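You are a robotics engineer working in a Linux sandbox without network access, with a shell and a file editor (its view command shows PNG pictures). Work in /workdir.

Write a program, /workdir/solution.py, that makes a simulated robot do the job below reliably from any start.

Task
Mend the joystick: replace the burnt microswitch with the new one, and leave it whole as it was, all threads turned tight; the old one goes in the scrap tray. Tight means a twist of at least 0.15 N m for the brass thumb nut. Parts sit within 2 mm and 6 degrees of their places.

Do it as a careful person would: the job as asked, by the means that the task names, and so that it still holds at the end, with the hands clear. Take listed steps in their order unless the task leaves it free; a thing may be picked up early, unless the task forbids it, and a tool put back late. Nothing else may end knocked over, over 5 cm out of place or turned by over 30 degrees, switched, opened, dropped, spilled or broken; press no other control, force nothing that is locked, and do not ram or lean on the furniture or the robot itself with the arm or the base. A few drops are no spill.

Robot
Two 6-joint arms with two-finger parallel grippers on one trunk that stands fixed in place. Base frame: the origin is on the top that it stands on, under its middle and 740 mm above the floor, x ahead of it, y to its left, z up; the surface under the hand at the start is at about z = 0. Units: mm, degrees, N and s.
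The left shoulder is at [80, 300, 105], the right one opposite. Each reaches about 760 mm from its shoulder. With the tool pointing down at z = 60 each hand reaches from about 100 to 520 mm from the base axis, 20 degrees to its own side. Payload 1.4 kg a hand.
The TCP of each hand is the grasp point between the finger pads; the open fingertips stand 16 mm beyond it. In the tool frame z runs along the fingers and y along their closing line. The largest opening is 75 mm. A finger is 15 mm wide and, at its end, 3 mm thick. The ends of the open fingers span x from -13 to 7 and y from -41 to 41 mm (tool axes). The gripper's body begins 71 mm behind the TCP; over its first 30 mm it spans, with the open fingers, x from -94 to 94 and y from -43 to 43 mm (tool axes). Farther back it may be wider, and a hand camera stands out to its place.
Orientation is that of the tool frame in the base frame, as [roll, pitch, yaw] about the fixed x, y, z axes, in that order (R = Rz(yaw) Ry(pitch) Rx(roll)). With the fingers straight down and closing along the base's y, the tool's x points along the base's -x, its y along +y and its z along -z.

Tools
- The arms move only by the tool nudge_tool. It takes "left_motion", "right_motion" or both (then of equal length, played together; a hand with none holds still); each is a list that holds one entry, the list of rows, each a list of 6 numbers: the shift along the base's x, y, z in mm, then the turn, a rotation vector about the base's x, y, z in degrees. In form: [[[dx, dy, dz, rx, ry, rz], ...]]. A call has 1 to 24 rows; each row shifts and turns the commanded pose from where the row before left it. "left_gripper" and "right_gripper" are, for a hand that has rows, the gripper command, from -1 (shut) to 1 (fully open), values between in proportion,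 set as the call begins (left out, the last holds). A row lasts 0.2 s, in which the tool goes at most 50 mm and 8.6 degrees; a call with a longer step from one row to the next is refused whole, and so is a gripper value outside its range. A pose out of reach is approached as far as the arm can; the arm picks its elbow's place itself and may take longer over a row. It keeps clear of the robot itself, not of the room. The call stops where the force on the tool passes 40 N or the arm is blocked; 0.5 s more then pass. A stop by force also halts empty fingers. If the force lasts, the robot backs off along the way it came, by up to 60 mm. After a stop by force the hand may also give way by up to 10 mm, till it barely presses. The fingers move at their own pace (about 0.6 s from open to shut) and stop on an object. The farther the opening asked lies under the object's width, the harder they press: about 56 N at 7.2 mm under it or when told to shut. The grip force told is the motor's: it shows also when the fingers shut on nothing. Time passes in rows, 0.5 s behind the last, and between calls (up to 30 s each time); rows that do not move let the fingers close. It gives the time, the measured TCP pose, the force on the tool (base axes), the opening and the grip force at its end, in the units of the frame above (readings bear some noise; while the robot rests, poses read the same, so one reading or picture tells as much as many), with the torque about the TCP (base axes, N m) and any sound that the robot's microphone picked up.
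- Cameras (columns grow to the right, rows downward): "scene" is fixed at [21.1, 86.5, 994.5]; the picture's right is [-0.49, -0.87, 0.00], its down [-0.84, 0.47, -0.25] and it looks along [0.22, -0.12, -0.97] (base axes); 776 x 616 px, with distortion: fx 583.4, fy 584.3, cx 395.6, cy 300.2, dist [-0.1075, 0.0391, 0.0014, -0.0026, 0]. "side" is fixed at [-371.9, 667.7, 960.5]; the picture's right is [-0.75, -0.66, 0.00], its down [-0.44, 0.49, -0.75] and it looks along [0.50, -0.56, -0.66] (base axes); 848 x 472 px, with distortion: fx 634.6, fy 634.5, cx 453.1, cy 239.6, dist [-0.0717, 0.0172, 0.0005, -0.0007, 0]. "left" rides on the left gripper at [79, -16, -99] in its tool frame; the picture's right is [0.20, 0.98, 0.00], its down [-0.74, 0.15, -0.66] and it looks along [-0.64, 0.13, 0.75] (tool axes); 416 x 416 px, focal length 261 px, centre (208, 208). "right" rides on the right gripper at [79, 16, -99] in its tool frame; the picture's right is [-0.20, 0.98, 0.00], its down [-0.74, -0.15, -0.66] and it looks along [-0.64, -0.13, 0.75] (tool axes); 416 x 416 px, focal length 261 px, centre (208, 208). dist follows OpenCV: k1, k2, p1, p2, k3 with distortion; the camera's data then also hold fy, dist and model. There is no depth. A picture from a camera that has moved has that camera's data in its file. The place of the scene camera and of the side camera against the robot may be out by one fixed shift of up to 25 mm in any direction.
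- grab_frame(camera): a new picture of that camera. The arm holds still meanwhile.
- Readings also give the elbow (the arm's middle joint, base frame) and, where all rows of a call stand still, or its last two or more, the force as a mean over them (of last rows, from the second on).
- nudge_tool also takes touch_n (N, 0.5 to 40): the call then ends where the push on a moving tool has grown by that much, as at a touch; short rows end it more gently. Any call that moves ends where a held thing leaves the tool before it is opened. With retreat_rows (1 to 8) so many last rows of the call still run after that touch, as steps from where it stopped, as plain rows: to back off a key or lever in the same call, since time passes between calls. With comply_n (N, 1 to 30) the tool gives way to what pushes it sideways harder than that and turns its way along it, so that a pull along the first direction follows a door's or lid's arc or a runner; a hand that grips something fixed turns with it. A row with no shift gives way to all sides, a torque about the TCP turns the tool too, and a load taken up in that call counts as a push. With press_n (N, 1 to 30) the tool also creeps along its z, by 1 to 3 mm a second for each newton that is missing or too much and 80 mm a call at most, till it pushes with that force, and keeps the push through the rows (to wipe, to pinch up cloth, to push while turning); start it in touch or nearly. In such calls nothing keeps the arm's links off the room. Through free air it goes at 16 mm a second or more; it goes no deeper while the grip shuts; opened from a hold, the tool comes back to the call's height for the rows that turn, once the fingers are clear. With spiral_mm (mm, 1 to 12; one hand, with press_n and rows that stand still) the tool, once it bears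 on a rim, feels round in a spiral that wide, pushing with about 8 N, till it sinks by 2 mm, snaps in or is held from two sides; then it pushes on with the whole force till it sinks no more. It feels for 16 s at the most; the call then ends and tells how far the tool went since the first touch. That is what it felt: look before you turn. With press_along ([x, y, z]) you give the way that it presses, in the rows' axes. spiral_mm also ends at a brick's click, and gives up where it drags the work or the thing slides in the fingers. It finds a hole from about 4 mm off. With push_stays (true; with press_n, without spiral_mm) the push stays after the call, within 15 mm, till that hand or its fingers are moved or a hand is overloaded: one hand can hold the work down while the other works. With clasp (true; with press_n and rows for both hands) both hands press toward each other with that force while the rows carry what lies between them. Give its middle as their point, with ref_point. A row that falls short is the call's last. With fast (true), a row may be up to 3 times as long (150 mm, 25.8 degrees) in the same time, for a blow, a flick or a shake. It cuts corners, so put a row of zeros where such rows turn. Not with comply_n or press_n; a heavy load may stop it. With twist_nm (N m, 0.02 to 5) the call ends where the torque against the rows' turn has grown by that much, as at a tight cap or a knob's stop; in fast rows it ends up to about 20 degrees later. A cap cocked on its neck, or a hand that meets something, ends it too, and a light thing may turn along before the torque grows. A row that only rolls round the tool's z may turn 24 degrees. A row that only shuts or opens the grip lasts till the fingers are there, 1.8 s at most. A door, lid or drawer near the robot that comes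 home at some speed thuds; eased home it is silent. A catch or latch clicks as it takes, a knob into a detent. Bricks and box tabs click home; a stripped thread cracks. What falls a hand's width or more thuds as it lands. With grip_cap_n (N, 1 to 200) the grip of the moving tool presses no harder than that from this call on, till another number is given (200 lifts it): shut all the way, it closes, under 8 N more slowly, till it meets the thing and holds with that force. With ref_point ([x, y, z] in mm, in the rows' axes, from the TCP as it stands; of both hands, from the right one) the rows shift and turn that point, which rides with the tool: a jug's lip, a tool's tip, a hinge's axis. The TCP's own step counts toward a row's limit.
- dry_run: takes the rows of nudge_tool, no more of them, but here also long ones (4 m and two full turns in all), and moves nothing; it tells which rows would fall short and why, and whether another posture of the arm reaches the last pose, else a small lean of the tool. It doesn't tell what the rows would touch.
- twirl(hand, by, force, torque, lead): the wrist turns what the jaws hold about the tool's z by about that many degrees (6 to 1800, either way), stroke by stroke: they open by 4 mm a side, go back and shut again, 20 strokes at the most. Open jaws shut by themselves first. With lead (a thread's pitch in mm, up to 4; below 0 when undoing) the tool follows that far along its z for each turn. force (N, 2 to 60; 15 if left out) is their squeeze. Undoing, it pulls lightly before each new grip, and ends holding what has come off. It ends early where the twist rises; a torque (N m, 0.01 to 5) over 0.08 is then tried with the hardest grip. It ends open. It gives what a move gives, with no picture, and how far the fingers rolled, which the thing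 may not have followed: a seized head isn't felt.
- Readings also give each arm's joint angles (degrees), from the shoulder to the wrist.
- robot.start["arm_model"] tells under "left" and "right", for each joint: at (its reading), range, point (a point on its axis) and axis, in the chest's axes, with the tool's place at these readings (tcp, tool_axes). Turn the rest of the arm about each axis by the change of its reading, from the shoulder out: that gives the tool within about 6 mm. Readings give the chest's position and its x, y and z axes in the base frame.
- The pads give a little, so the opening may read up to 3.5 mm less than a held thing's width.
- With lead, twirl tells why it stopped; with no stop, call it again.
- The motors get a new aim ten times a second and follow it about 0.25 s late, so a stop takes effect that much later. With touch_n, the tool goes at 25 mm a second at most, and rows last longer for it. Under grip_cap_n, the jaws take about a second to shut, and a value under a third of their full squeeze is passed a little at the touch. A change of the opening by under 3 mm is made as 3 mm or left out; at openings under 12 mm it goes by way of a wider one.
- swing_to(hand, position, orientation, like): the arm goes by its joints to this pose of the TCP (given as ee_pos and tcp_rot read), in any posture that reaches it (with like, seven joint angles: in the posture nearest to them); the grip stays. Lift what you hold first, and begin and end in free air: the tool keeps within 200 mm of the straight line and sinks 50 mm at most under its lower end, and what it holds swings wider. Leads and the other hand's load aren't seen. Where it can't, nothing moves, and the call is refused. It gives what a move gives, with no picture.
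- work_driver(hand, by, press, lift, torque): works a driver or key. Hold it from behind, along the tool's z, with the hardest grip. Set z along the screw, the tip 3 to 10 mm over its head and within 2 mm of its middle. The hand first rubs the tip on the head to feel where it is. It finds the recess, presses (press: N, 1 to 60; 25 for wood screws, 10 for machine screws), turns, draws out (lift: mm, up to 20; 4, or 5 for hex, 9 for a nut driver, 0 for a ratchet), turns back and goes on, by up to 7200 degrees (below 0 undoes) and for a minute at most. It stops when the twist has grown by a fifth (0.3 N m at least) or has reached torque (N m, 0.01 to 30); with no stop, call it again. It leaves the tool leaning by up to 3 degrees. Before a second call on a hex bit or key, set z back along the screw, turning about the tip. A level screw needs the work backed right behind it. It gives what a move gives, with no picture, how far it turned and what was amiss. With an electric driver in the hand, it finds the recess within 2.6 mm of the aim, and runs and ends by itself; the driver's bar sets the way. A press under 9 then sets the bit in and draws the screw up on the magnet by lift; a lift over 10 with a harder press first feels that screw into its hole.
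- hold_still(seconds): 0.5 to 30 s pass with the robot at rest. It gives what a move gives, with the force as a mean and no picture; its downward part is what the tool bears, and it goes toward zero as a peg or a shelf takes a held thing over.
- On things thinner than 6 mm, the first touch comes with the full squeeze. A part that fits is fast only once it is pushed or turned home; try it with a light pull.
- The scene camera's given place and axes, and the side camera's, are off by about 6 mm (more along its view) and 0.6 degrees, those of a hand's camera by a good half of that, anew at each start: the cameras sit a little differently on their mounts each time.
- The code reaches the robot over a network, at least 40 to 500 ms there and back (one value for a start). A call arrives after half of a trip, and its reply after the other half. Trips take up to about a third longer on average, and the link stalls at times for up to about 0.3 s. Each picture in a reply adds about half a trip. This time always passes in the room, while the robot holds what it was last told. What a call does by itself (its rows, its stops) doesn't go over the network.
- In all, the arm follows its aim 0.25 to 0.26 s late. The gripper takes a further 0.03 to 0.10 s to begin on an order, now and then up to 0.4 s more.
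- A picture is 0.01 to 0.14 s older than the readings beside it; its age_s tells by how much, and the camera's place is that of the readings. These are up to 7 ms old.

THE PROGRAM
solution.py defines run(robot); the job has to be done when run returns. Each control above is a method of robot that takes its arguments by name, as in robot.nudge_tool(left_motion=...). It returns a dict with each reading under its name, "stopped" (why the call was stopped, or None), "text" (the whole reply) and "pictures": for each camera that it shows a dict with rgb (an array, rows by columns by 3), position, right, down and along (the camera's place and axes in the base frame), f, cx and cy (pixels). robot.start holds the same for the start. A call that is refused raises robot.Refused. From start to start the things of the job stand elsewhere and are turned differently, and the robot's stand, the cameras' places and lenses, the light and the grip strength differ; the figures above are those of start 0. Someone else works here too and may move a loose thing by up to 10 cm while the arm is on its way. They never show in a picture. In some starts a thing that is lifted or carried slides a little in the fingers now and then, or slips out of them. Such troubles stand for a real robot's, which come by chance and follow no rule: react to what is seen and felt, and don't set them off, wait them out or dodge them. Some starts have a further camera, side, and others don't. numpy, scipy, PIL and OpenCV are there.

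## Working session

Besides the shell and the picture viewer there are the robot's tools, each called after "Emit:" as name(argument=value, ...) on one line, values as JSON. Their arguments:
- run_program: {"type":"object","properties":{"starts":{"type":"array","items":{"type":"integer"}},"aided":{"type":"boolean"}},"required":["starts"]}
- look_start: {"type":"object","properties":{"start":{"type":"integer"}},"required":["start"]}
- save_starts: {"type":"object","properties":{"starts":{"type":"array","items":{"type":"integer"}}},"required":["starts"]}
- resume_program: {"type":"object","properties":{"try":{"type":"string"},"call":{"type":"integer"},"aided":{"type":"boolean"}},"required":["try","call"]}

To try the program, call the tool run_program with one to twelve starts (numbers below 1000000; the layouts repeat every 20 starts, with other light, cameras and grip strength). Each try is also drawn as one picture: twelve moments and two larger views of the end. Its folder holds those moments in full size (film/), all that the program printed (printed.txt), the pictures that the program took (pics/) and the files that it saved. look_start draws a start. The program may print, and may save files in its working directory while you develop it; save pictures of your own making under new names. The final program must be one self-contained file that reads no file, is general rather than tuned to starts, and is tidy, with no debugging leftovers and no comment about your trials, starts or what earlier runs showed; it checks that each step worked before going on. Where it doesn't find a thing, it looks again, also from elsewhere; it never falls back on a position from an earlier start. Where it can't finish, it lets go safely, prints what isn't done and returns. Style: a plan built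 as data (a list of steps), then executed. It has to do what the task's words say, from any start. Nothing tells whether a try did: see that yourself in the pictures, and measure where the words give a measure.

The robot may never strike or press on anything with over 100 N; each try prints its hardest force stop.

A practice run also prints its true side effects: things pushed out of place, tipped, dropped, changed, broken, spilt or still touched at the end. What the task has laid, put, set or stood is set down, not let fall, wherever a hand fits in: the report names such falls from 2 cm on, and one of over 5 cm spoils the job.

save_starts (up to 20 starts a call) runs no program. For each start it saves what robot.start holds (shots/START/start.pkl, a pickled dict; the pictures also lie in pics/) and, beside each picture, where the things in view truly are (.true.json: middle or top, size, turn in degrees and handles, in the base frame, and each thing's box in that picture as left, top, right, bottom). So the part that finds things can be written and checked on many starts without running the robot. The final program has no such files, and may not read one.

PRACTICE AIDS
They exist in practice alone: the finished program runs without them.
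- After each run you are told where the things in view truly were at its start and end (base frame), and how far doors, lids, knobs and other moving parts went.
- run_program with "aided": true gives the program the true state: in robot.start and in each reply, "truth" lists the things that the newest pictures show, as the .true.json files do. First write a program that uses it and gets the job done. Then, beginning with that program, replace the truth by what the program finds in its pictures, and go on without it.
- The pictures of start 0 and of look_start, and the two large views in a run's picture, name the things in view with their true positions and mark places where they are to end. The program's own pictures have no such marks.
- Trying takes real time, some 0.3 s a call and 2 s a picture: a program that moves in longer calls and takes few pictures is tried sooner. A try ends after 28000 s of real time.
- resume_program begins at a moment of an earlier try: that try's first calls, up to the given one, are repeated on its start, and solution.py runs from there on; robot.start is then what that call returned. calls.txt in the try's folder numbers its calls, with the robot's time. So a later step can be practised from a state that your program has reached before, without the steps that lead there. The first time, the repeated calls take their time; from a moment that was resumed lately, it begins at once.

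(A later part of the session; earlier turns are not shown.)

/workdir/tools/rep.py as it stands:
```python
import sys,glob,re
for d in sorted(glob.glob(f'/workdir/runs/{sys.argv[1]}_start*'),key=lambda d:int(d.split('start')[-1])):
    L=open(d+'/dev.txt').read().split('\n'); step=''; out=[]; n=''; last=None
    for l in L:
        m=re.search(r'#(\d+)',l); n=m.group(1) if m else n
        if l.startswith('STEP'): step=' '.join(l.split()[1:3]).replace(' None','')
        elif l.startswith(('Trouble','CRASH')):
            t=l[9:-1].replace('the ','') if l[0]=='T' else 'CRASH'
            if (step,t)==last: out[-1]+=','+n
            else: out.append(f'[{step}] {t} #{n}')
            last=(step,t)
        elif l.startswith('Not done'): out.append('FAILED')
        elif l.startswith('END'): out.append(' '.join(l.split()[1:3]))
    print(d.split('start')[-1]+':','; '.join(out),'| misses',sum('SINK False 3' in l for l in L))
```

Emit:
run_program(starts=[101,112,108,200,202,203,211,213,219,304,400,414], aided=true)

```text
start 101: the program ran to its end; ended at 863 s after 433 calls; force stops 0; side effects: none; picture: runs/021_start101/film.png
truly, at the start (base frame, mm): microswitch middle [83.0, 51.0, 5.0], turned 141.0 degrees; microswitch middle [198.0, -34.0, 93.0], turned 0.0 degrees; link board middle [198.0, -60.0, 101.0], turned -90.0 degrees; gate plate middle [198.0, -60.0, 109.0], turned -90.0 degrees; dust guard middle [198.0, -60.0, 118.0], turned -90.0 degrees; brass thumb nut middle [198.0, -15.0, 128.0], turned -90.0 degrees; brass thumb nut middle [198.0, -105.0, 128.0], turned -90.0 degrees; burnt microswitch middle [172.0, -60.0, 93.0], turned 90.0 degrees; scrap tray top [188.0, -186.0, 14.0], turned 4.0 degrees; duster middle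 [249.0, 385.0, 23.0], its own corners [[237.0, 473.0, 25.0], [230.0, 387.0, 5.0], [210.0, 329.0, 10.0], [328.0, 386.0, 6.0]], 19% lying open; rag tub middle [240.0, 385.0, 20.0], turned -90.0 degrees; fuses case middle [617.0, 292.0, 32.0], turned -92.0 degrees; scrap tray middle [188.0, -186.0, 21.0], turned 4.0 degrees; joystick leaflet middle [564.0, -85.0, 133.0], turned -90.0 degrees; springs case middle [610.0, 460.0, 32.0], turned -87.0 degrees; joystick kit board middle [270.0, -60.0, 5.0], turned -90.0 degrees
truly, at the end (base frame, mm): microswitch middle [172.0, -59.0, 93.0], turned 90.0 degrees; microswitch middle [198.0, -34.0, 93.0], turned 0.0 degrees; link board middle [197.0, -60.0, 101.0], turned -91.0 degrees; gate plate middle [199.0, -60.0, 109.0], turned -91.0 degrees; dust guard middle [198.0, -60.0, 117.0], turned -91.0 degrees; brass thumb nut middle [198.0, -15.0, 128.0], turned 78.0 degrees; brass thumb nut middle [198.0, -105.0, 128.0], turned -69.0 degrees; burnt microswitch middle [187.0, -187.0, 19.0], turned -177.0 degrees; scrap tray top [188.0, -186.0, 14.0], turned 4.0 degrees; duster middle [249.0, 385.0, 23.0], its own corners [[237.0, 473.0, 25.0], [230.0, 387.0, 5.0], [210.0, 329.0, 10.0], [328.0, 386.0, 6.0]], 19% lying open; rag tub middle [240.0, 385.0, 20.0], turned -90.0 degrees; scrap tray middle [188.0, -186.0, 21.0], turned 4.0 degrees; arcade joystick middle [198.0, -60.0, 70.0], turned -90.0 degrees; joystick kit board middle [270.0, -60.0, 5.0], turned -90.0 degrees; springs case middle [610.0, 460.0, 32.0], turned -87.0 degrees; hinges case middle [607.0, -565.0, 32.0], turned -95.0 degrees

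start 112: the program ran to its end; ended at 865 s after 405 calls; force stops 0; side effects: none; picture: runs/021_start112/film.png
truly, at the start (base frame, mm): microswitch middle [75.0, 133.0, 5.0], turned 110.0 degrees; microswitch middle [224.0, 90.0, 93.0], turned -90.0 degrees; link board middle [198.0, 90.0, 101.0], turned -90.0 degrees; gate plate middle [198.0, 90.0, 109.0], turned -90.0 degrees; dust guard middle [198.0, 90.0, 118.0], turned -90.0 degrees; brass thumb nut middle [198.0, 135.0, 128.0], turned -90.0 degrees; brass thumb nut middle [198.0, 45.0, 128.0], turned -90.0 degrees; burnt microswitch middle [172.0, 90.0, 93.0], turned 90.0 degrees; scrap tray top [190.0, -125.0, 14.0], turned -90.0 degrees; hinges case middle [607.0, -415.0, 32.0], turned -95.0 degrees; joystick kit board middle [270.0, 90.0, 5.0], turned -90.0 degrees; fuses case middle [617.0, 442.0, 32.0], turned -92.0 degrees; joystick leaflet middle [565.0, 65.0, 133.0], turned -89.0 degrees; scrap tray middle [190.0, -125.0, 21.0], turned -90.0 degrees; arcade joystick middle [198.0, 90.0, 70.0], turned -90.0 degrees; duster middle [249.0, 535.0, 23.0], its own corners [[237.0, 623.0, 25.0], [230.0, 537.0, 5.0], [210.0, 479.0, 10.0], [328.0, 536.0, 6.0]], 19% lying open
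truly, at the end (base frame, mm): microswitch middle [173.0, 90.0, 93.0], turned 90.0 degrees; microswitch middle [224.0, 90.0, 93.0], turned -90.0 degrees; link board middle [199.0, 90.0, 101.0], turned -91.0 degrees; gate plate middle [199.0, 91.0, 109.0], turned -90.0 degrees; dust guard middle [199.0, 90.0, 118.0], turned -90.0 degrees; brass thumb nut middle [198.0, 135.0, 128.0], turned -62.0 degrees; brass thumb nut middle [198.0, 45.0, 128.0], turned 111.0 degrees; burnt microswitch middle [190.0, -125.0, 19.0], turned 75.0 degrees; scrap tray top [190.0, -125.0, 14.0], turned -90.0 degrees; duster middle [249.0, 535.0, 23.0], its own corners [[237.0, 623.0, 25.0], [230.0, 537.0, 5.0], [210.0, 479.0, 10.0], [328.0, 536.0, 6.0]], 19% lying open; rag tub middle [240.0, 535.0, 20.0], turned -90.0 degrees; scrap tray middle [190.0, -125.0, 21.0], turned -90.0 degrees; arcade joystick middle [198.0, 90.0, 70.0], turned -90.0 degrees; joystick kit board middle [270.0, 90.0, 5.0], turned -90.0 degrees; hinges case middle [607.0, -415.0, 32.0], turned -95.0 degrees; fuses case middle [617.0, 442.0, 32.0], turned -92.0 degrees

start 108: the program ran to its end; ended at 995 s after 478 calls; force stops 0; side effects: lv lever was pushed out of place; picture: runs/021_start108/film.png
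truly, at the start (base frame, mm): microswitch middle [111.0, 51.0, 5.0], turned -58.0 degrees; microswitch middle [248.0, -34.0, 93.0], turned 0.0 degrees; link board middle [248.0, -60.0, 101.0], turned -90.0 degrees; gate plate middle [248.0, -60.0, 109.0], turned -90.0 degrees; dust guard middle [248.0, -60.0, 118.0], turned -90.0 degrees; brass thumb nut middle [248.0, -15.0, 128.0], turned -90.0 degrees; brass thumb nut middle [248.0, -105.0, 128.0], turned -90.0 degrees; burnt microswitch middle [222.0, -60.0, 93.0], turned 90.0 degrees; scrap tray top [240.0, -275.0, 14.0], turned -90.0 degrees; duster middle [299.0, 385.0, 23.0], its own corners [[287.0, 473.0, 25.0], [280.0, 387.0, 5.0], [260.0, 329.0, 10.0], [378.0, 386.0, 6.0]], 19% lying open; rag tub middle [290.0, 385.0, 20.0], turned -90.0 degrees; scrap tray middle [240.0, -275.0, 21.0], turned -90.0 degrees; joystick kit board middle [320.0, -60.0, 5.0], turned -90.0 degrees; fuses case middle [667.0, 292.0, 32.0], turned -92.0 degrees; arcade joystick middle [248.0, -60.0, 70.0], turned -90.0 degrees; joystick leaflet middle [587.0, -50.0, 133.0], turned -88.0 degrees
truly, at the end (base frame, mm): microswitch middle [286.0, -39.0, 93.0], turned 46.0 degrees; microswitch middle [287.0, -75.0, 93.0], turned 137.0 degrees; microswitch middle [324.0, -75.0, 93.0], turned -134.0 degrees; link board middle [305.0, -57.0, 101.0], turned -134.0 degrees; gate plate middle [305.0, -57.0, 109.0], turned -134.0 degrees; dust guard middle [304.0, -57.0, 118.0], turned -134.0 degrees; brass thumb nut middle [336.0, -25.0, 128.0], turned 42.0 degrees; brass thumb nut middle [274.0, -89.0, 128.0], turned 36.0 degrees; burnt microswitch middle [239.0, -274.0, 19.0], turned 60.0 degrees; scrap tray top [240.0,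 -275.0, 14.0], turned -90.0 degrees; duster middle [299.0, 385.0, 23.0], its own corners [[287.0, 473.0, 25.0], [280.0, 387.0, 5.0], [260.0, 329.0, 10.0], [378.0, 386.0, 6.0]], 19% lying open; rag tub middle [290.0, 385.0, 20.0], turned -90.0 degrees; scrap tray middle [240.0, -275.0, 21.0], turned -90.0 degrees; arcade joystick middle [305.0, -57.0, 70.0], turned -134.0 degrees; joystick kit board middle [320.0, -60.0, 5.0], turned -90.0 degrees

start 200: the program ran to its end; ended at 858 s after 337 calls; force stops 0; side effects: none; picture: runs/021_start200/film.png
truly, at the start (base frame, mm): microswitch middle [195.0, 153.0, 15.0], turned 58.0 degrees; link board middle [248.0, -10.0, 101.0], turned -90.0 degrees; gate plate middle [248.0, -10.0, 109.0], turned -90.0 degrees; dust guard middle [248.0, -10.0, 118.0], turned -90.0 degrees; brass thumb nut middle [248.0, 35.0, 128.0], turned -90.0 degrees; brass thumb nut middle [248.0, -55.0, 128.0], turned -90.0 degrees; burnt microswitch middle [222.0, -10.0, 93.0], turned 90.0 degrees; scrap tray top [240.0, -225.0, 14.0], turned -90.0 degrees; duster middle [299.0, 435.0, 23.0], its own corners [[287.0, 523.0, 25.0], [280.0, 437.0, 5.0], [260.0, 379.0, 10.0], [378.0, 436.0, 6.0]], 19% lying open; scrap tray middle [240.0, -225.0, 21.0], turned -90.0 degrees; rag tub middle [290.0, 435.0, 20.0], turned -90.0 degrees; joystick leaflet middle [581.0, -85.0, 133.0], turned -87.0 degrees; fuses case middle [667.0, 342.0, 32.0], turned -92.0 degrees; joystick kit board middle [320.0, -10.0, 5.0], turned -90.0 degrees; arcade joystick middle [248.0, -10.0, 70.0], turned -90.0 degrees; springs case middle [660.0, 510.0, 32.0], turned -87.0 degrees
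truly, at the end (base frame, mm): microswitch middle [225.0, -4.0, 97.0], turned 98.0 degrees; microswitch middle [248.0, -36.0, 93.0], turned 180.0 degrees; microswitch middle [274.0, -10.0, 93.0], turned -90.0 degrees; microswitch middle [248.0, 16.0, 93.0], turned 0.0 degrees; link board middle [350.0, -203.0, 13.0], turned -135.0 degrees; gate plate middle [350.0, 50.0, 15.0], turned -90.0 degrees; dust guard middle [354.0, -98.0, 14.0], turned -135.0 degrees; brass thumb nut middle [276.0, 112.0, 17.0], turned -1.0 degrees; brass thumb nut middle [246.0, -125.0, 17.0], turned 56.0 degrees; burnt microswitch middle [240.0, -225.0, 19.0], turned 90.0 degrees; scrap tray top [240.0, -225.0, 14.0], turned -90.0 degrees; duster middle [299.0, 435.0, 23.0], its own corners [[287.0, 523.0, 25.0], [280.0, 437.0, 5.0], [260.0, 379.0, 10.0], [378.0, 436.0, 6.0]], 19% lying open; rag tub middle [290.0, 435.0, 20.0], turned -90.0 degrees; scrap tray middle [240.0, -225.0, 21.0], turned -90.0 degrees; arcade joystick middle [248.0, -10.0, 70.0], turned -90.0 degrees

start 202: the program ran to its end; ended at 1494 s after 558 calls; force stops 0; side effects: lv burnt was dropped, not set down; picture: runs/021_start202/film.png
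truly, at the start (base frame, mm): microswitch middle [83.0, 101.0, 5.0], turned -78.0 degrees; microswitch middle [274.0, 90.0, 93.0], turned -90.0 degrees; link board middle [248.0, 90.0, 101.0], turned -90.0 degrees; gate plate middle [248.0, 90.0, 109.0], turned -90.0 degrees; dust guard middle [248.0, 90.0, 118.0], turned -90.0 degrees; brass thumb nut middle [248.0, 135.0, 128.0], turned -90.0 degrees; brass thumb nut middle [248.0, 45.0, 128.0], turned -90.0 degrees; burnt microswitch middle [222.0, 90.0, 93.0], turned 90.0 degrees; scrap tray top [240.0, -125.0, 14.0], turned -90.0 degrees; joystick kit board middle [320.0, 90.0, 5.0], turned -90.0 degrees; scrap tray middle [240.0, -125.0, 21.0], turned -90.0 degrees; arcade joystick middle [248.0, 90.0, 70.0], turned -90.0 degrees; duster middle [299.0, 535.0, 23.0], its own corners [[287.0, 623.0, 25.0], [280.0, 537.0, 5.0], [260.0, 479.0, 10.0], [378.0, 536.0, 6.0]], 19% lying open; rag tub middle [290.0, 535.0, 20.0], turned -90.0 degrees; hinges case middle [657.0, -415.0, 32.0], turned -95.0 degrees; fuses case middle [667.0, 442.0, 32.0], turned -92.0 degrees
truly, at the end (base frame, mm): microswitch middle [222.0, 90.0, 93.0], turned 90.0 degrees; microswitch middle [248.0, 64.0, 93.0], turned -180.0 degrees; microswitch middle [274.0, 90.0, 93.0], turned -90.0 degrees; link board middle [248.0, 89.0, 101.0], turned -90.0 degrees; gate plate middle [248.0, 89.0, 109.0], turned -90.0 degrees; dust guard middle [248.0, 89.0, 118.0], turned -90.0 degrees; brass thumb nut middle [248.0, 135.0, 128.0], turned -96.0 degrees; brass thumb nut middle [248.0, 45.0, 128.0], turned 113.0 degrees; burnt microswitch middle [248.0, -102.0, 19.0], turned 76.0 degrees; scrap tray top [240.0, -125.0, 14.0], turned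 -90.0 degrees; duster middle [299.0, 535.0, 23.0], its own corners [[287.0, 623.0, 25.0], [280.0, 537.0, 5.0], [260.0, 479.0, 10.0], [378.0, 536.0, 6.0]], 19% lying open; rag tub middle [290.0, 535.0, 20.0], turned -90.0 degrees; scrap tray middle [240.0, -125.0, 21.0], turned -90.0 degrees; arcade joystick middle [248.0, 90.0, 70.0], turned -90.0 degrees; joystick kit board middle [320.0, 90.0, 5.0], turned -90.0 degrees

start 203: the program ran to its end; ended at 307 s after 120 calls; force stops 0; side effects: none; picture: runs/021_start203/film.png
truly, at the start (base frame, mm): microswitch middle [93.0, 33.0, 5.0], turned 76.0 degrees; microswitch middle [198.0, -36.0, 93.0], turned -180.0 degrees; microswitch middle [198.0, 16.0, 93.0], turned 0.0 degrees; link board middle [198.0, -10.0, 101.0], turned -90.0 degrees; gate plate middle [198.0, -10.0, 109.0], turned -90.0 degrees; dust guard middle [198.0, -10.0, 118.0], turned -90.0 degrees; brass thumb nut middle [198.0, 35.0, 128.0], turned -90.0 degrees; brass thumb nut middle [198.0, -55.0, 128.0], turned -90.0 degrees; burnt microswitch middle [172.0, -10.0, 93.0], turned 90.0 degrees; scrap tray top [200.0, -151.0, 14.0], turned -71.0 degrees; duster middle [249.0, 435.0, 23.0], its own corners [[237.0, 523.0, 25.0], [230.0, 437.0, 5.0], [210.0, 379.0, 10.0], [328.0, 436.0, 6.0]], 19% lying open; rag tub middle [240.0, 435.0, 20.0], turned -90.0 degrees; fuses case middle [617.0, 342.0, 32.0], turned -92.0 degrees; joystick leaflet middle [530.0, -87.0, 133.0], turned -87.0 degrees; scrap tray middle [200.0, -151.0, 21.0], turned -71.0 degrees; springs case middle [610.0, 510.0, 32.0], turned -87.0 degrees
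truly, at the end (base frame, mm): microswitch middle [93.0, 33.0, 5.0], turned 76.0 degrees; microswitch middle [198.0, 16.0, 93.0], turned 0.0 degrees; link board middle [198.0, -10.0, 101.0], turned -90.0 degrees; gate plate middle [198.0, -10.0, 109.0], turned -90.0 degrees; dust guard middle [198.0, -10.0, 118.0], turned -90.0 degrees; brass thumb nut middle [263.0, 111.0, 17.0], turned 45.0 degrees; brass thumb nut middle [414.0, -98.0, 12.0], turned 177.0 degrees; burnt microswitch middle [172.0, -10.0, 93.0], turned 90.0 degrees; scrap tray top [200.0, -151.0, 14.0], turned -71.0 degrees; duster middle [249.0, 435.0, 23.0], its own corners [[237.0, 523.0, 25.0], [230.0, 437.0, 5.0], [210.0, 379.0, 10.0], [328.0, 436.0, 6.0]], 19% lying open; rag tub middle [240.0, 435.0, 20.0], turned -90.0 degrees; scrap tray middle [200.0, -151.0, 21.0], turned -71.0 degrees; arcade joystick middle [198.0, -10.0, 70.0], turned -90.0 degrees; springs case middle [610.0, 510.0, 32.0], turned -87.0 degrees; hinges case middle [607.0, -515.0, 32.0], turned -95.0 degrees; fuses case middle [617.0, 342.0, 32.0], turned -92.0 degrees

start 211: the program ran to its end; ended at 310 s after 108 calls; force stops 0; side effects: none; picture: runs/021_start211/film.png
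truly, at the start (base frame, mm): microswitch middle [61.0, 149.0, 5.0], turned 72.0 degrees; microswitch middle [248.0, 116.0, 93.0], turned 0.0 degrees; link board middle [248.0, 90.0, 101.0], turned -90.0 degrees; gate plate middle [248.0, 90.0, 109.0], turned -90.0 degrees; dust guard middle [248.0, 90.0, 118.0], turned -90.0 degrees; brass thumb nut middle [248.0, 135.0, 128.0], turned -90.0 degrees; brass thumb nut middle [248.0, 45.0, 128.0], turned -90.0 degrees; burnt microswitch middle [222.0, 90.0, 93.0], turned 90.0 degrees; scrap tray top [240.0, -125.0, 14.0], turned -90.0 degrees; joystick kit board middle [320.0, 90.0, 5.0], turned -90.0 degrees; scrap tray middle [240.0, -125.0, 21.0], turned -90.0 degrees; arcade joystick middle [248.0, 90.0, 70.0], turned -90.0 degrees; duster middle [299.0, 535.0, 23.0], its own corners [[287.0, 623.0, 25.0], [280.0, 537.0, 5.0], [260.0, 479.0, 10.0], [378.0, 536.0, 6.0]], 19% lying open; rag tub middle [290.0, 535.0, 20.0], turned -90.0 degrees; hinges case middle [657.0, -415.0, 32.0], turned -95.0 degrees; joystick leaflet middle [591.0, 51.0, 133.0], turned -86.0 degrees
truly, at the end (base frame, mm): microswitch middle [61.0, 149.0, 5.0], turned 72.0 degrees; link board middle [248.0, 90.0, 101.0], turned -90.0 degrees; gate plate middle [248.0, 90.0, 109.0], turned -90.0 degrees; dust guard middle [248.0, 90.0, 117.0], turned -90.0 degrees; brass thumb nut middle [335.0, 167.0, 17.0], turned 169.0 degrees; brass thumb nut middle [252.0, 95.0, 128.0], turned 133.0 degrees; burnt microswitch middle [222.0, 90.0, 93.0], turned 90.0 degrees; scrap tray top [240.0, -125.0, 14.0], turned -90.0 degrees; duster middle [299.0, 535.0, 23.0], its own corners [[287.0, 623.0, 25.0], [280.0, 537.0, 5.0], [260.0, 479.0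, 10.0], [378.0, 536.0, 6.0]], 19% lying open; rag tub middle [290.0, 535.0, 20.0], turned -90.0 degrees; scrap tray middle [240.0, -125.0, 21.0], turned -90.0 degrees; arcade joystick middle [248.0, 90.0, 70.0], turned -90.0 degrees; joystick kit board middle [320.0, 90.0, 5.0], turned -90.0 degrees

start 213: the program ran to its end; ended at 868 s after 442 calls; force stops 0; side effects: none; picture: runs/021_start213/film.png
truly, at the start (base frame, mm): microswitch middle [115.0, -152.0, 5.0], turned -144.0 degrees; microswitch middle [248.0, -136.0, 93.0], turned -180.0 degrees; microswitch middle [248.0, -84.0, 93.0], turned 0.0 degrees; link board middle [248.0, -110.0, 101.0], turned -90.0 degrees; gate plate middle [248.0, -110.0, 109.0], turned -90.0 degrees; dust guard middle [248.0, -110.0, 118.0], turned -90.0 degrees; brass thumb nut middle [248.0, -65.0, 128.0], turned -90.0 degrees; brass thumb nut middle [248.0, -155.0, 128.0], turned -90.0 degrees; burnt microswitch middle [222.0, -110.0, 93.0], turned 90.0 degrees; scrap tray top [240.0, -325.0, 14.0], turned -90.0 degrees; duster middle [299.0, 335.0, 23.0], its own corners [[287.0, 423.0, 25.0], [280.0, 337.0, 5.0], [260.0, 279.0, 10.0], [378.0, 336.0, 6.0]], 19% lying open; rag tub middle [290.0, 335.0, 20.0], turned -90.0 degrees; scrap tray middle [240.0, -325.0, 21.0], turned -90.0 degrees; joystick kit board middle [320.0, -110.0, 5.0], turned -90.0 degrees; arcade joystick middle [248.0, -110.0, 70.0], turned -90.0 degrees; joystick leaflet middle [597.0, -92.0, 133.0], turned -96.0 degrees
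truly, at the end (base frame, mm): microswitch middle [222.0, -110.0, 93.0], turned 90.0 degrees; microswitch middle [273.0, -111.0, 93.0], turned -90.0 degrees; microswitch middle [248.0, -84.0, 93.0], turned -1.0 degrees; link board middle [248.0, -111.0, 101.0], turned -91.0 degrees; gate plate middle [248.0, -111.0, 109.0], turned -91.0 degrees; dust guard middle [247.0, -110.0, 117.0], turned -91.0 degrees; brass thumb nut middle [248.0, -65.0, 128.0], turned 132.0 degrees; brass thumb nut middle [247.0, -155.0, 128.0], turned -102.0 degrees; burnt microswitch middle [240.0, -325.0, 19.0], turned 120.0 degrees; scrap tray top [240.0, -325.0, 14.0], turned -90.0 degrees; scrap tray middle [240.0, -325.0, 21.0], turned -90.0 degrees; duster middle [299.0, 335.0, 23.0], its own corners [[287.0, 423.0, 25.0], [280.0, 337.0, 5.0], [260.0, 279.0, 10.0], [378.0, 336.0, 6.0]], 19% lying open; rag tub middle [290.0, 335.0, 20.0], turned -90.0 degrees; arcade joystick middle [248.0, -110.0, 70.0], turned -90.0 degrees; joystick kit board middle [320.0, -110.0, 5.0], turned -90.0 degrees

start 219: the program ran to its end; ended at 490 s after 195 calls; force stops 0; side effects: none; picture: runs/021_start219/film.png
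truly, at the start (base frame, mm): microswitch middle [266.0, 129.0, 15.0], turned 174.0 degrees; microswitch middle [248.0, -86.0, 93.0], turned -180.0 degrees; microswitch middle [248.0, -34.0, 93.0], turned 0.0 degrees; link board middle [248.0, -60.0, 101.0], turned -90.0 degrees; gate plate middle [248.0, -60.0, 109.0], turned -90.0 degrees; dust guard middle [248.0, -60.0, 118.0], turned -90.0 degrees; brass thumb nut middle [248.0, -15.0, 128.0], turned -90.0 degrees; brass thumb nut middle [248.0, -105.0, 128.0], turned -90.0 degrees; burnt microswitch middle [222.0, -60.0, 93.0], turned 90.0 degrees; scrap tray top [240.0, -275.0, 14.0], turned -90.0 degrees; duster middle [299.0, 385.0, 23.0], its own corners [[287.0, 473.0, 25.0], [280.0, 387.0, 5.0], [260.0, 329.0, 10.0], [378.0, 386.0, 6.0]], 19% lying open; rag tub middle [290.0, 385.0, 20.0], turned -90.0 degrees; scrap tray middle [240.0, -275.0, 21.0], turned -90.0 degrees; joystick leaflet middle [601.0, -136.0, 133.0], turned -94.0 degrees; joystick kit board middle [320.0, -60.0, 5.0], turned -90.0 degrees; fuses case middle [667.0, 292.0, 32.0], turned -92.0 degrees
truly, at the end (base frame, mm): microswitch middle [327.0, 67.0, 15.0], turned 160.0 degrees; link board middle [248.0, -59.0, 101.0], turned -90.0 degrees; gate plate middle [248.0, -59.0, 109.0], turned -90.0 degrees; dust guard middle [361.0, -56.0, 14.0], turned -114.0 degrees; brass thumb nut middle [265.0, -181.0, 17.0], turned -41.0 degrees; brass thumb nut middle [340.0, -134.0, 17.0], turned 172.0 degrees; burnt microswitch middle [222.0, -60.0, 93.0], turned 90.0 degrees; scrap tray top [240.0, -275.0, 14.0], turned -90.0 degrees; duster middle [299.0, 385.0, 23.0], its own corners [[287.0, 473.0, 25.0], [280.0, 387.0, 5.0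], [260.0, 329.0, 10.0], [378.0, 386.0, 6.0]], 19% lying open; rag tub middle [290.0, 385.0, 20.0], turned -90.0 degrees; scrap tray middle [240.0, -275.0, 21.0], turned -90.0 degrees; arcade joystick middle [248.0, -60.0, 70.0], turned -90.0 degrees; joystick kit board middle [320.0, -60.0, 5.0], turned -90.0 degrees; joystick leaflet middle [601.0, -136.0, 133.0], turned -94.0 degrees

start 304: the program ran to its end; ended at 1297 s after 646 calls; force stops 0; side effects: none; picture: runs/021_start304/film.png
truly, at the start (base frame, mm): microswitch middle [89.0, 101.0, 5.0], turned -129.0 degrees; link board middle [248.0, 90.0, 101.0], turned -90.0 degrees; gate plate middle [248.0, 90.0, 109.0], turned -90.0 degrees; dust guard middle [248.0, 90.0, 118.0], turned -90.0 degrees; brass thumb nut middle [248.0, 135.0, 128.0], turned -90.0 degrees; brass thumb nut middle [248.0, 45.0, 128.0], turned -90.0 degrees; burnt microswitch middle [222.0, 90.0, 93.0], turned 90.0 degrees; scrap tray top [240.0, -125.0, 14.0], turned -90.0 degrees; joystick kit board middle [320.0, 90.0, 5.0], turned -90.0 degrees; scrap tray middle [240.0, -125.0, 21.0], turned -90.0 degrees; arcade joystick middle [248.0, 90.0, 70.0], turned -90.0 degrees; duster middle [299.0, 535.0, 23.0], its own corners [[287.0, 623.0, 25.0], [280.0, 537.0, 5.0], [260.0, 479.0, 10.0], [378.0, 536.0, 6.0]], 19% lying open; rag tub middle [290.0, 535.0, 20.0], turned -90.0 degrees; hinges case middle [657.0, -415.0, 32.0], turned -95.0 degrees; joystick leaflet middle [613.0, 76.0, 133.0], turned -90.0 degrees; fuses case middle [667.0, 442.0, 32.0], turned -92.0 degrees
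truly, at the end (base frame, mm): microswitch middle [89.0, 101.0, 5.0], turned -129.0 degrees; microswitch middle [250.0, 64.0, 93.0], turned -179.0 degrees; link board middle [250.0, 90.0, 101.0], turned -89.0 degrees; gate plate middle [250.0, 90.0, 109.0], turned -89.0 degrees; dust guard middle [250.0, 90.0, 118.0], turned -89.0 degrees; brass thumb nut middle [266.0, -45.0, 17.0], turned -9.0 degrees; brass thumb nut middle [250.0, 45.0, 128.0], turned -89.0 degrees; burnt microswitch middle [224.0, 90.0, 93.0], turned 91.0 degrees; scrap tray top [241.0, -125.0, 14.0], turned -90.0 degrees; scrap tray middle [241.0, -125.0, 21.0], turned -90.0 degrees; arcade joystick middle [250.0, 90.0, 70.0], turned -89.0 degrees; joystick kit board middle [321.0, 90.0, 5.0], turned -90.0 degrees; duster middle [299.0, 535.0, 23.0], its own corners [[287.0, 623.0, 25.0], [280.0, 537.0, 5.0], [260.0, 479.0, 10.0], [378.0, 536.0, 6.0]], 19% lying open; rag tub middle [290.0, 535.0, 20.0], turned -90.0 degrees; joystick leaflet middle [613.0, 76.0, 133.0], turned -90.0 degrees

start 400: the program ran to its end; ended at 1250 s after 552 calls; force stops 0; side effects: none; picture: runs/021_start400/film.png
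truly, at the start (base frame, mm): microswitch middle [195.0, 153.0, 15.0], turned 58.0 degrees; link board middle [248.0, -10.0, 101.0], turned -90.0 degrees; gate plate middle [248.0, -10.0, 109.0], turned -90.0 degrees; dust guard middle [248.0, -10.0, 118.0], turned -90.0 degrees; brass thumb nut middle [248.0, 35.0, 128.0], turned -90.0 degrees; brass thumb nut middle [248.0, -55.0, 128.0], turned -90.0 degrees; burnt microswitch middle [222.0, -10.0, 93.0], turned 90.0 degrees; scrap tray top [240.0, -225.0, 14.0], turned -90.0 degrees; duster middle [299.0, 435.0, 23.0], its own corners [[287.0, 523.0, 25.0], [280.0, 437.0, 5.0], [260.0, 379.0, 10.0], [378.0, 436.0, 6.0]], 19% lying open; scrap tray middle [240.0, -225.0, 21.0], turned -90.0 degrees; rag tub middle [290.0, 435.0, 20.0], turned -90.0 degrees; joystick leaflet middle [581.0, -85.0, 133.0], turned -87.0 degrees; fuses case middle [667.0, 342.0, 32.0], turned -92.0 degrees; joystick kit board middle [320.0, -10.0, 5.0], turned -90.0 degrees; arcade joystick middle [248.0, -10.0, 70.0], turned -90.0 degrees; springs case middle [660.0, 510.0, 32.0], turned -87.0 degrees
truly, at the end (base frame, mm): microswitch middle [195.0, 152.0, 15.0], turned 58.0 degrees; microswitch middle [248.0, -37.0, 93.0], turned -180.0 degrees; microswitch middle [274.0, -11.0, 93.0], turned -89.0 degrees; microswitch middle [248.0, 15.0, 93.0], turned 0.0 degrees; link board middle [245.0, 231.0, 13.0], turned 48.0 degrees; gate plate middle [363.0, 110.0, 15.0], turned 89.0 degrees; dust guard middle [330.0, -150.0, 14.0], turned -111.0 degrees; brass thumb nut middle [280.0, 109.0, 17.0], turned 83.0 degrees; brass thumb nut middle [245.0, -130.0, 17.0], turned -33.0 degrees; burnt microswitch middle [222.0, -11.0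, 93.0], turned 91.0 degrees; scrap tray top [240.0, -226.0, 14.0], turned -90.0 degrees; joystick kit board middle [320.0, -11.0, 5.0], turned -90.0 degrees; arcade joystick middle [248.0, -11.0, 70.0], turned -90.0 degrees; scrap tray middle [240.0, -226.0, 21.0], turned -90.0 degrees; joystick leaflet middle [581.0, -85.0, 133.0], turned -87.0 degrees; duster middle [299.0, 435.0, 23.0], its own corners [[287.0, 523.0, 25.0], [280.0, 437.0, 5.0], [260.0, 379.0, 10.0], [378.0, 436.0, 6.0]], 19% lying open

start 414: the program ran to its end; ended at 1017 s after 434 calls; force stops 0; side effects: none; picture: runs/021_start414/film.png
truly, at the start (base frame, mm): microswitch middle [81.0, 113.0, 5.0], turned -50.0 degrees; microswitch middle [248.0, 116.0, 93.0], turned 0.0 degrees; link board middle [248.0, 90.0, 101.0], turned -90.0 degrees; gate plate middle [248.0, 90.0, 109.0], turned -90.0 degrees; dust guard middle [248.0, 90.0, 118.0], turned -90.0 degrees; brass thumb nut middle [248.0, 135.0, 128.0], turned -90.0 degrees; brass thumb nut middle [248.0, 45.0, 128.0], turned -90.0 degrees; burnt microswitch middle [222.0, 90.0, 93.0], turned 90.0 degrees; scrap tray top [240.0, -125.0, 14.0], turned -90.0 degrees; joystick kit board middle [320.0, 90.0, 5.0], turned -90.0 degrees; scrap tray middle [240.0, -125.0, 21.0], turned -90.0 degrees; arcade joystick middle [248.0, 90.0, 70.0], turned -90.0 degrees; duster middle [299.0, 535.0, 23.0], its own corners [[287.0, 623.0, 25.0], [280.0, 537.0, 5.0], [260.0, 479.0, 10.0], [378.0, 536.0, 6.0]], 19% lying open; rag tub middle [290.0, 535.0, 20.0], turned -90.0 degrees; joystick leaflet middle [612.0, 91.0, 133.0], turned -87.0 degrees; hinges case middle [657.0, -415.0, 32.0], turned -95.0 degrees
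truly, at the end (base frame, mm): microswitch middle [81.0, 113.0, 5.0], turned -50.0 degrees; microswitch middle [250.0, 63.0, 93.0], turned 179.0 degrees; link board middle [385.0, 221.0, 13.0], turned -45.0 degrees; gate plate middle [295.0, 307.0, 15.0], turned -134.0 degrees; dust guard middle [353.0, 53.0, 14.0], turned 91.0 degrees; brass thumb nut middle [337.0, 162.0, 17.0], turned 166.0 degrees; brass thumb nut middle [303.0, 201.0, 17.0], turned 29.0 degrees; burnt microswitch middle [224.0, 89.0, 93.0], turned 89.0 degrees; scrap tray top [240.0, -126.0, 14.0], turned -90.0 degrees; arcade joystick middle [250.0, 89.0, 70.0], turned -91.0 degrees; duster middle [299.0, 535.0, 23.0], its own corners [[287.0, 623.0, 25.0], [280.0, 537.0, 5.0], [260.0, 479.0, 10.0], [378.0, 536.0, 6.0]], 19% lying open; joystick kit board middle [320.0, 89.0, 5.0], turned -90.0 degrees; rag tub middle [290.0, 535.0, 20.0], turned -90.0 degrees; scrap tray middle [240.0, -126.0, 21.0], turned -90.0 degrees; joystick leaflet middle [612.0, 91.0, 133.0], turned -87.0 degrees; fuses case middle [667.0, 442.0, 32.0], turned -92.0 degrees
```

```bash
cd /workdir; python3 tools/rep.py 021 | cut -c1-700; for s in 200 202 203 211 213 219; do echo "-- $s"; grep -E "^DROP|^FOUND" runs/021_start$s/dev.txt | cut -c1-200; done; grep -h RESULT runs/021_start{304,400,414}/dev.txt | cut -c1-175
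```

```text
101: 862.5 433 | misses 0
108: [unscrew left] hand was stopped in turning left nut #49,68; [screw_on left] fingers have no hold on left nut #402,419,441; [tighten left] fingers have no hold on left nut #475; [tighten left] no hand reaches left nut #477,477,477,477; FAILED; 995.2 478 | misses 0
112: 864.7 405 | misses 0
200: [unscrew right] right nut slipped out of fingers #113; [park link] link board slipped out of fingers #168; [mount new] new switch slipped out of fingers #277; [mount new] no hand can take new switch to its place #336,336,336,336; FAILED; 858.5 337 | misses 0
202: [park dust] dust guard slipped out of fingers #111; [park gate] gate plate slipped out of fingers #125; [park link] link board slipped out of fingers #154; [scrap burnt] burnt switch slipped out of fingers #197; [mount new] new switch slipped out of fingers #242; [mount link] link board is not where it was #312; [mount link] link board slipped out of fingers #355; [mount gate] right arm was stopped on its way #393; 1493.9 558 | misses 0
203: [unscrew right] right nut slipped out of fingers #109; [unscrew right] no hand can take right nut to its place #119,119,119,119; FAILED; 306.7 120 | misses 0
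211: [unscrew right] right nut slipped out of fingers #98; [unscrew right] no hand can take right nut to its place #107,107,107,107; FAILED; 309.5 108 | misses 0
213: [park link] link board slipped out of fingers #140; [mount link] link board slipped out of fingers #227; [mount gate] gate plate slipped out of fingers #273; 868.4 442 | misses 0
219: [park dust] dust guard slipped out of fingers #129; [park gate] gate plate slipped out of fingers #145; [park gate] no clear way for right arm #191,192,193,194; [withdraw] no clear way for right arm #195,195,195,195,195; FAILED; 490.0 195 | misses 0
304: [] left nut is not where it wa #106,113; [] left nut slipped out of finger #133; [] left nut is not where it wa #242,253,264,275,286,297,308,319,330; [] fingers missed left nu #485; [] left nut is not where it wa #520,531,542,553,564,575,586,597,608,619,630,641; 1296.6 646 | misses 0
400: [] link board slipped out of finger #278; [] dust guard slipped out of finger #351,370,389; [] fingers missed dust guar #412,433,454; [] gate plate slipped out of finger #499,514; [] fingers missed gate plat #548; 1249.8 552 | misses 0
414: [] no hand can take link board to its plac #232,232,232,232,232,232; [] fingers missed dust guar #246; [] dust guard slipped out of finger #267; [] fingers missed dust guar #309,328,347; 1016.5 434 | misses 0
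-- 200
DROPS {('link board', 0), ('right nut', 0), ('right nut', 1), ('new switch', 0)}
FOUND new switch [194. 150.  18.] rest 0 tilt 0 [('micros', [195.0, 153.0, 15.0], 58.0, 0)]
DROP ('right nut', 0) #112 [250.5, -122.1, 180.7]
FOUND right nut [ 247. -127.   20.] rest 0 tilt 0 [('brass ', [246.0, -125.0, 17.0], 56.0, 0)]
DROP ('link board', 0) #168 [251.9, -9.2, 165.8]
FOUND link board [247. -13. 103.] rest 0 tilt 0 [('micros', [248.0, -36.0, 93.0], 180.0, 0), ('micros', [274.0, -10.0, 93.0], -90.0, 0), ('micros', [248.0, 16.0, 93.0], 0.0, 0), ('link b', [248.0, -10
DROP ('new switch', 0) #277 [214.8, -8.5, 156.1]
FOUND new switch [224. -11.  91.] rest 0 tilt 19 [('micros', [225.0, -4.0, 97.0], 98.0, 36), ('micros', [248.0, -36.0, 93.0], 180.0, 0), ('arcade', [248.0, -10.0, 70.0], -90.0, 0)]
-- 202
DROPS {('dust guard', 0), ('burnt switch', 0), ('link board', 0)}
DROP ('dust guard', 0) #111 [356.5, 54.9, 69.1]
FOUND dust guard [359.  61.  17.] rest 0 tilt 0 [('dust g', [358.0, 61.0, 14.0], -90.0, 0)]
FOUND gate plate [251.  89. 113.] rest 0 tilt 1 [('micros', [248.0, 64.0, 93.0], -180.0, 0), ('micros', [274.0, 90.0, 93.0], -90.0, 0), ('link b', [248.0, 90.0, 101.0], -90.0, 0), ('gate p', [249.0, 9
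DROP ('link board', 0) #154 [273.4, 157.4, 185.9]
FOUND link board [326. 178.  22.] rest 180 tilt 4 [('link b', [326.0, 179.0, 26.0], -53.0, 176), ('brass ', [337.0, 166.0, 17.0], 31.0, 0)]
DROP ('burnt switch', 0) #196 [236.2, -122.6, 166.8]
FOUND burnt switch [248. -99.  18.] rest 0 tilt 0 [('burnt ', [248.0, -102.0, 19.0], 76.0, 0), ('scrap ', [240.0, -125.0, 21.0], -90.0, 0)]
FOUND new switch [131.  90.  14.] rest -90 tilt 0 [('micros', [130.0, 91.0, 14.0], -127.0, 90)]
FOUND new switch [278. -25.  18.] rest 0 tilt 0 [('micros', [276.0, -25.0, 15.0], -44.0, 0)]
FOUND link board [319. 343.  11.] rest 180 tilt 0 [('link b', [320.0, 342.0, 13.0], -1.0, 180)]
FOUND link board [284. -38.  16.] rest 0 tilt 0 [('link b', [282.0, -36.0, 13.0], -178.0, 0)]
-- 203
DROPS {('right nut', 1), ('burnt switch', 0), ('right nut', 0), ('dust guard', 0), ('new switch', 0)}
FOUND new switch [89. 30.  8.] rest 0 tilt 0 [('micros', [93.0, 33.0, 5.0], 76.0, 0)]
DROP ('right nut', 0) #109 [234.2, -87.2, 183.7]
FOUND right nut [208.  38.  96.] rest -90 tilt 4 [('micros', [198.0, 16.0, 93.0], 0.0, 0)]
-- 211
DROPS {('link board', 0), ('new switch', 0), ('dust guard', 0), ('right nut', 0)}
FOUND new switch [ 60. 147.   8.] rest 0 tilt 0 [('micros', [61.0, 149.0, 5.0], 72.0, 0)]
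DROP ('right nut', 0) #98 [255.2, 100.4, 180.4]
FOUND right nut [255.  91. 127.] rest 0 tilt 5 [('link b', [248.0, 90.0, 101.0], -90.0, 0), ('gate p', [248.0, 90.0, 109.0], -90.0, 0), ('dust g', [248.0, 90.0, 117.0], -90.0, 0), ('brass ', [252.0, 9
-- 213
DROPS {('link board', 0), ('link board', 1), ('gate plate', 1)}
DROP ('link board', 0) #140 [358.2, -33.3, 64.4]
FOUND link board [359. -32.  16.] rest 0 tilt 0 [('link b', [358.0, -33.0, 13.0], -90.0, 0)]
DROP ('link board', 1) #226 [359.0, -36.8, 141.9]
FOUND link board [359. -32.  16.] rest 0 tilt 0 [('link b', [359.0, -33.0, 13.0], -89.0, 0)]
DROP ('gate plate', 1) #273 [251.5, -58.3, 166.4]
FOUND gate plate [247. -52. 107.] rest 0 tilt 24 [('gate p', [247.0, -55.0, 103.0], -133.0, 24)]
-- 219
DROPS {('gate plate', 1), ('dust guard', 0), ('gate plate', 0), ('link board', 1), ('left nut', 1), ('new switch', 0)}
FOUND new switch [327.  69.  18.] rest 0 tilt 0 [('micros', [327.0, 67.0, 15.0], 160.0, 0)]
DROP ('dust guard', 0) #129 [308.4, -31.7, 189.5]
FOUND dust guard [361. -58.  11.] rest 180 tilt 0 [('dust g', [361.0, -56.0, 14.0], -114.0, 180)]
DROP ('gate plate', 0) #145 [248.1, -54.7, 151.6]
RESULT left nut expected 90 [271. -26.  22.] found -90 [222.  57. 107.] False [('brass ', [283.0, -24.0, 22.0], 45.0, 90), ('brass ', [248.0, 45.0, 128.0], -90.0, 0)]
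RESULT left nut expected -90 [213. 115.  22.] found -90 [280. -17.  22.] False [('brass ', [283.0, -24.0, 22.0], 45.0, 90), ('brass ', [249.0, 45.0, 128.0], -90.0, 0)]
RESULT left nut expected 0 [278. -29.  10.] found 0 [285. -26.  10.] False [('brass ', [283.0, -26.0, 17.0], 157.0, 0), ('brass ', [249.0, 45.0, 128.0], -90.0, 0)]
RESULT left nut expected 90 [236. -29.  22.] found 90 [231. -32.  22.] False [('brass ', [223.0, -34.0, 22.0], 91.0, 90), ('brass ', [249.0, 45.0, 128.0], -90.0, 0)]
RESULT left nut expected 0 [242. -44.  10.] found 0 [244. -42.  10.] False [('brass ', [243.0, -43.0, 17.0], -146.0, 0), ('brass ', [249.0, 45.0, 128.0], -90.0, 0)]
RESULT left nut expected 0 [245. -44.  10.] found 0 [244. -43.  10.] False [('brass ', [243.0, -43.0, 17.0], -146.0, 0), ('brass ', [249.0, 45.0, 128.0], -90.0, 0)]
RESULT left nut expected 0 [245. -44.  10.] found 0 [245. -44.  10.] False [('brass ', [243.0, -43.0, 17.0], -146.0, 0), ('brass ', [249.0, 45.0, 128.0], -90.0, 0)]
RESULT left nut expected 0 [245. -44.  10.] found 0 [246. -44.  10.] False [('brass ', [243.0, -43.0, 17.0], -146.0, 0), ('brass ', [249.0, 45.0, 128.0], -90.0, 0)]
RESULT left nut expected 90 [221. -45.  22.] found 90 [221. -43.  22.] False [('brass ', [226.0, -43.0, 22.0], -91.0, 90), ('brass ', [249.0, 45.0, 128.0], -90.0, 0)]
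RESULT left nut expected 180 [238. -44.  22.] found 180 [241. -43.  23.] False [('brass ', [239.0, -42.0, 17.0], -106.0, 180), ('brass ', [249.0, 45.0, 128.0], -90.0, 0)]
RESULT left nut expected -90 [282. -31.  22.] found -90 [285. -32.  22.] False [('brass ', [279.0, -25.0, 22.0], -136.0, 90), ('brass ', [249.0, 45.0, 128.0], -90.0, 0)]
RESULT left nut expected 0 [267. -44.  10.] found 0 [268. -46.  10.] False [('brass ', [266.0, -45.0, 17.0], -9.0, 0), ('brass ', [250.0, 45.0, 128.0], -89.0, 0)]
RESULT left nut expected 0 [267. -46.  10.] found 0 [267. -46.  10.] False [('brass ', [266.0, -45.0, 17.0], -9.0, 0), ('brass ', [250.0, 45.0, 128.0], -89.0, 0)]
RESULT left nut expected 0 [267. -47.  10.] found 0 [267. -47.  10.] False [('brass ', [266.0, -45.0, 17.0], -9.0, 0), ('brass ', [250.0, 45.0, 128.0], -89.0, 0)]
RESULT left nut expected 0 [267. -47.  10.] found 0 [267. -46.  10.] False [('brass ', [266.0, -45.0, 17.0], -9.0, 0), ('brass ', [250.0, 45.0, 128.0], -89.0, 0)]
RESULT left nut expected 0 [267. -46.  10.] found 0 [267. -46.  10.] False [('brass ', [266.0, -45.0, 17.0], -9.0, 0), ('brass ', [250.0, 45.0, 128.0], -89.0, 0)]
RESULT link board expected 180 [275. 215.  17.] found 180 [285. 222.  17.] False [('link b', [285.0, 221.0, 13.0], 46.0, 180)]
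RESULT link board expected 0 [274. 220.  10.] found 0 [248. 231.  10.] False [('link b', [249.0, 229.0, 13.0], 43.0, 0)]
RESULT dust guard expected 0 [ 387. -114.   10.] found 180 [ 329. -151.   18.] False [('dust g', [330.0, -150.0, 14.0], -111.0, 180)]
RESULT dust guard expected 180 [ 328. -151.   18.] found 180 [ 329. -151.   18.] False [('dust g', [330.0, -150.0, 14.0], -111.0, 180)]
RESULT gate plate expected 180 [347.  93.  19.] found 180 [348.  79.  19.] False [('gate p', [350.0, 79.0, 15.0], -90.0, 180)]
RESULT gate plate expected 180 [359. 111.  19.] found 180 [362. 111.  19.] False [('gate p', [363.0, 110.0, 15.0], 89.0, 180)]
RESULT link board expected 0 [386. 226.  10.] found 0 [386. 226.  10.] False [('link b', [385.0, 222.0, 13.0], -45.0, 0)]
RESULT link board expected 0 [386. 226.  10.] found 0 [386. 226.  10.] False [('link b', [385.0, 222.0, 13.0], -45.0, 0)]
RESULT dust guard expected 180 [352.  62.  18.] found 180 [354.  56.  18.] False [('dust g', [352.0, 54.0, 14.0], 91.0, 180)]
RESULT dust guard expected 180 [353.  55.  18.] found 180 [354.  56.  18.] False [('dust g', [353.0, 53.0, 14.0], 91.0, 180)]
RESULT gate plate expected 180 [290. 316.  19.] found 180 [289. 310.  19.] False [('gate p', [288.0, 307.0, 15.0], -133.0, 180)]
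RESULT gate plate expected 0 [292. 314.  10.] found 0 [295. 311.  10.] False [('gate p', [295.0, 307.0, 15.0], -134.0, 0)]
```

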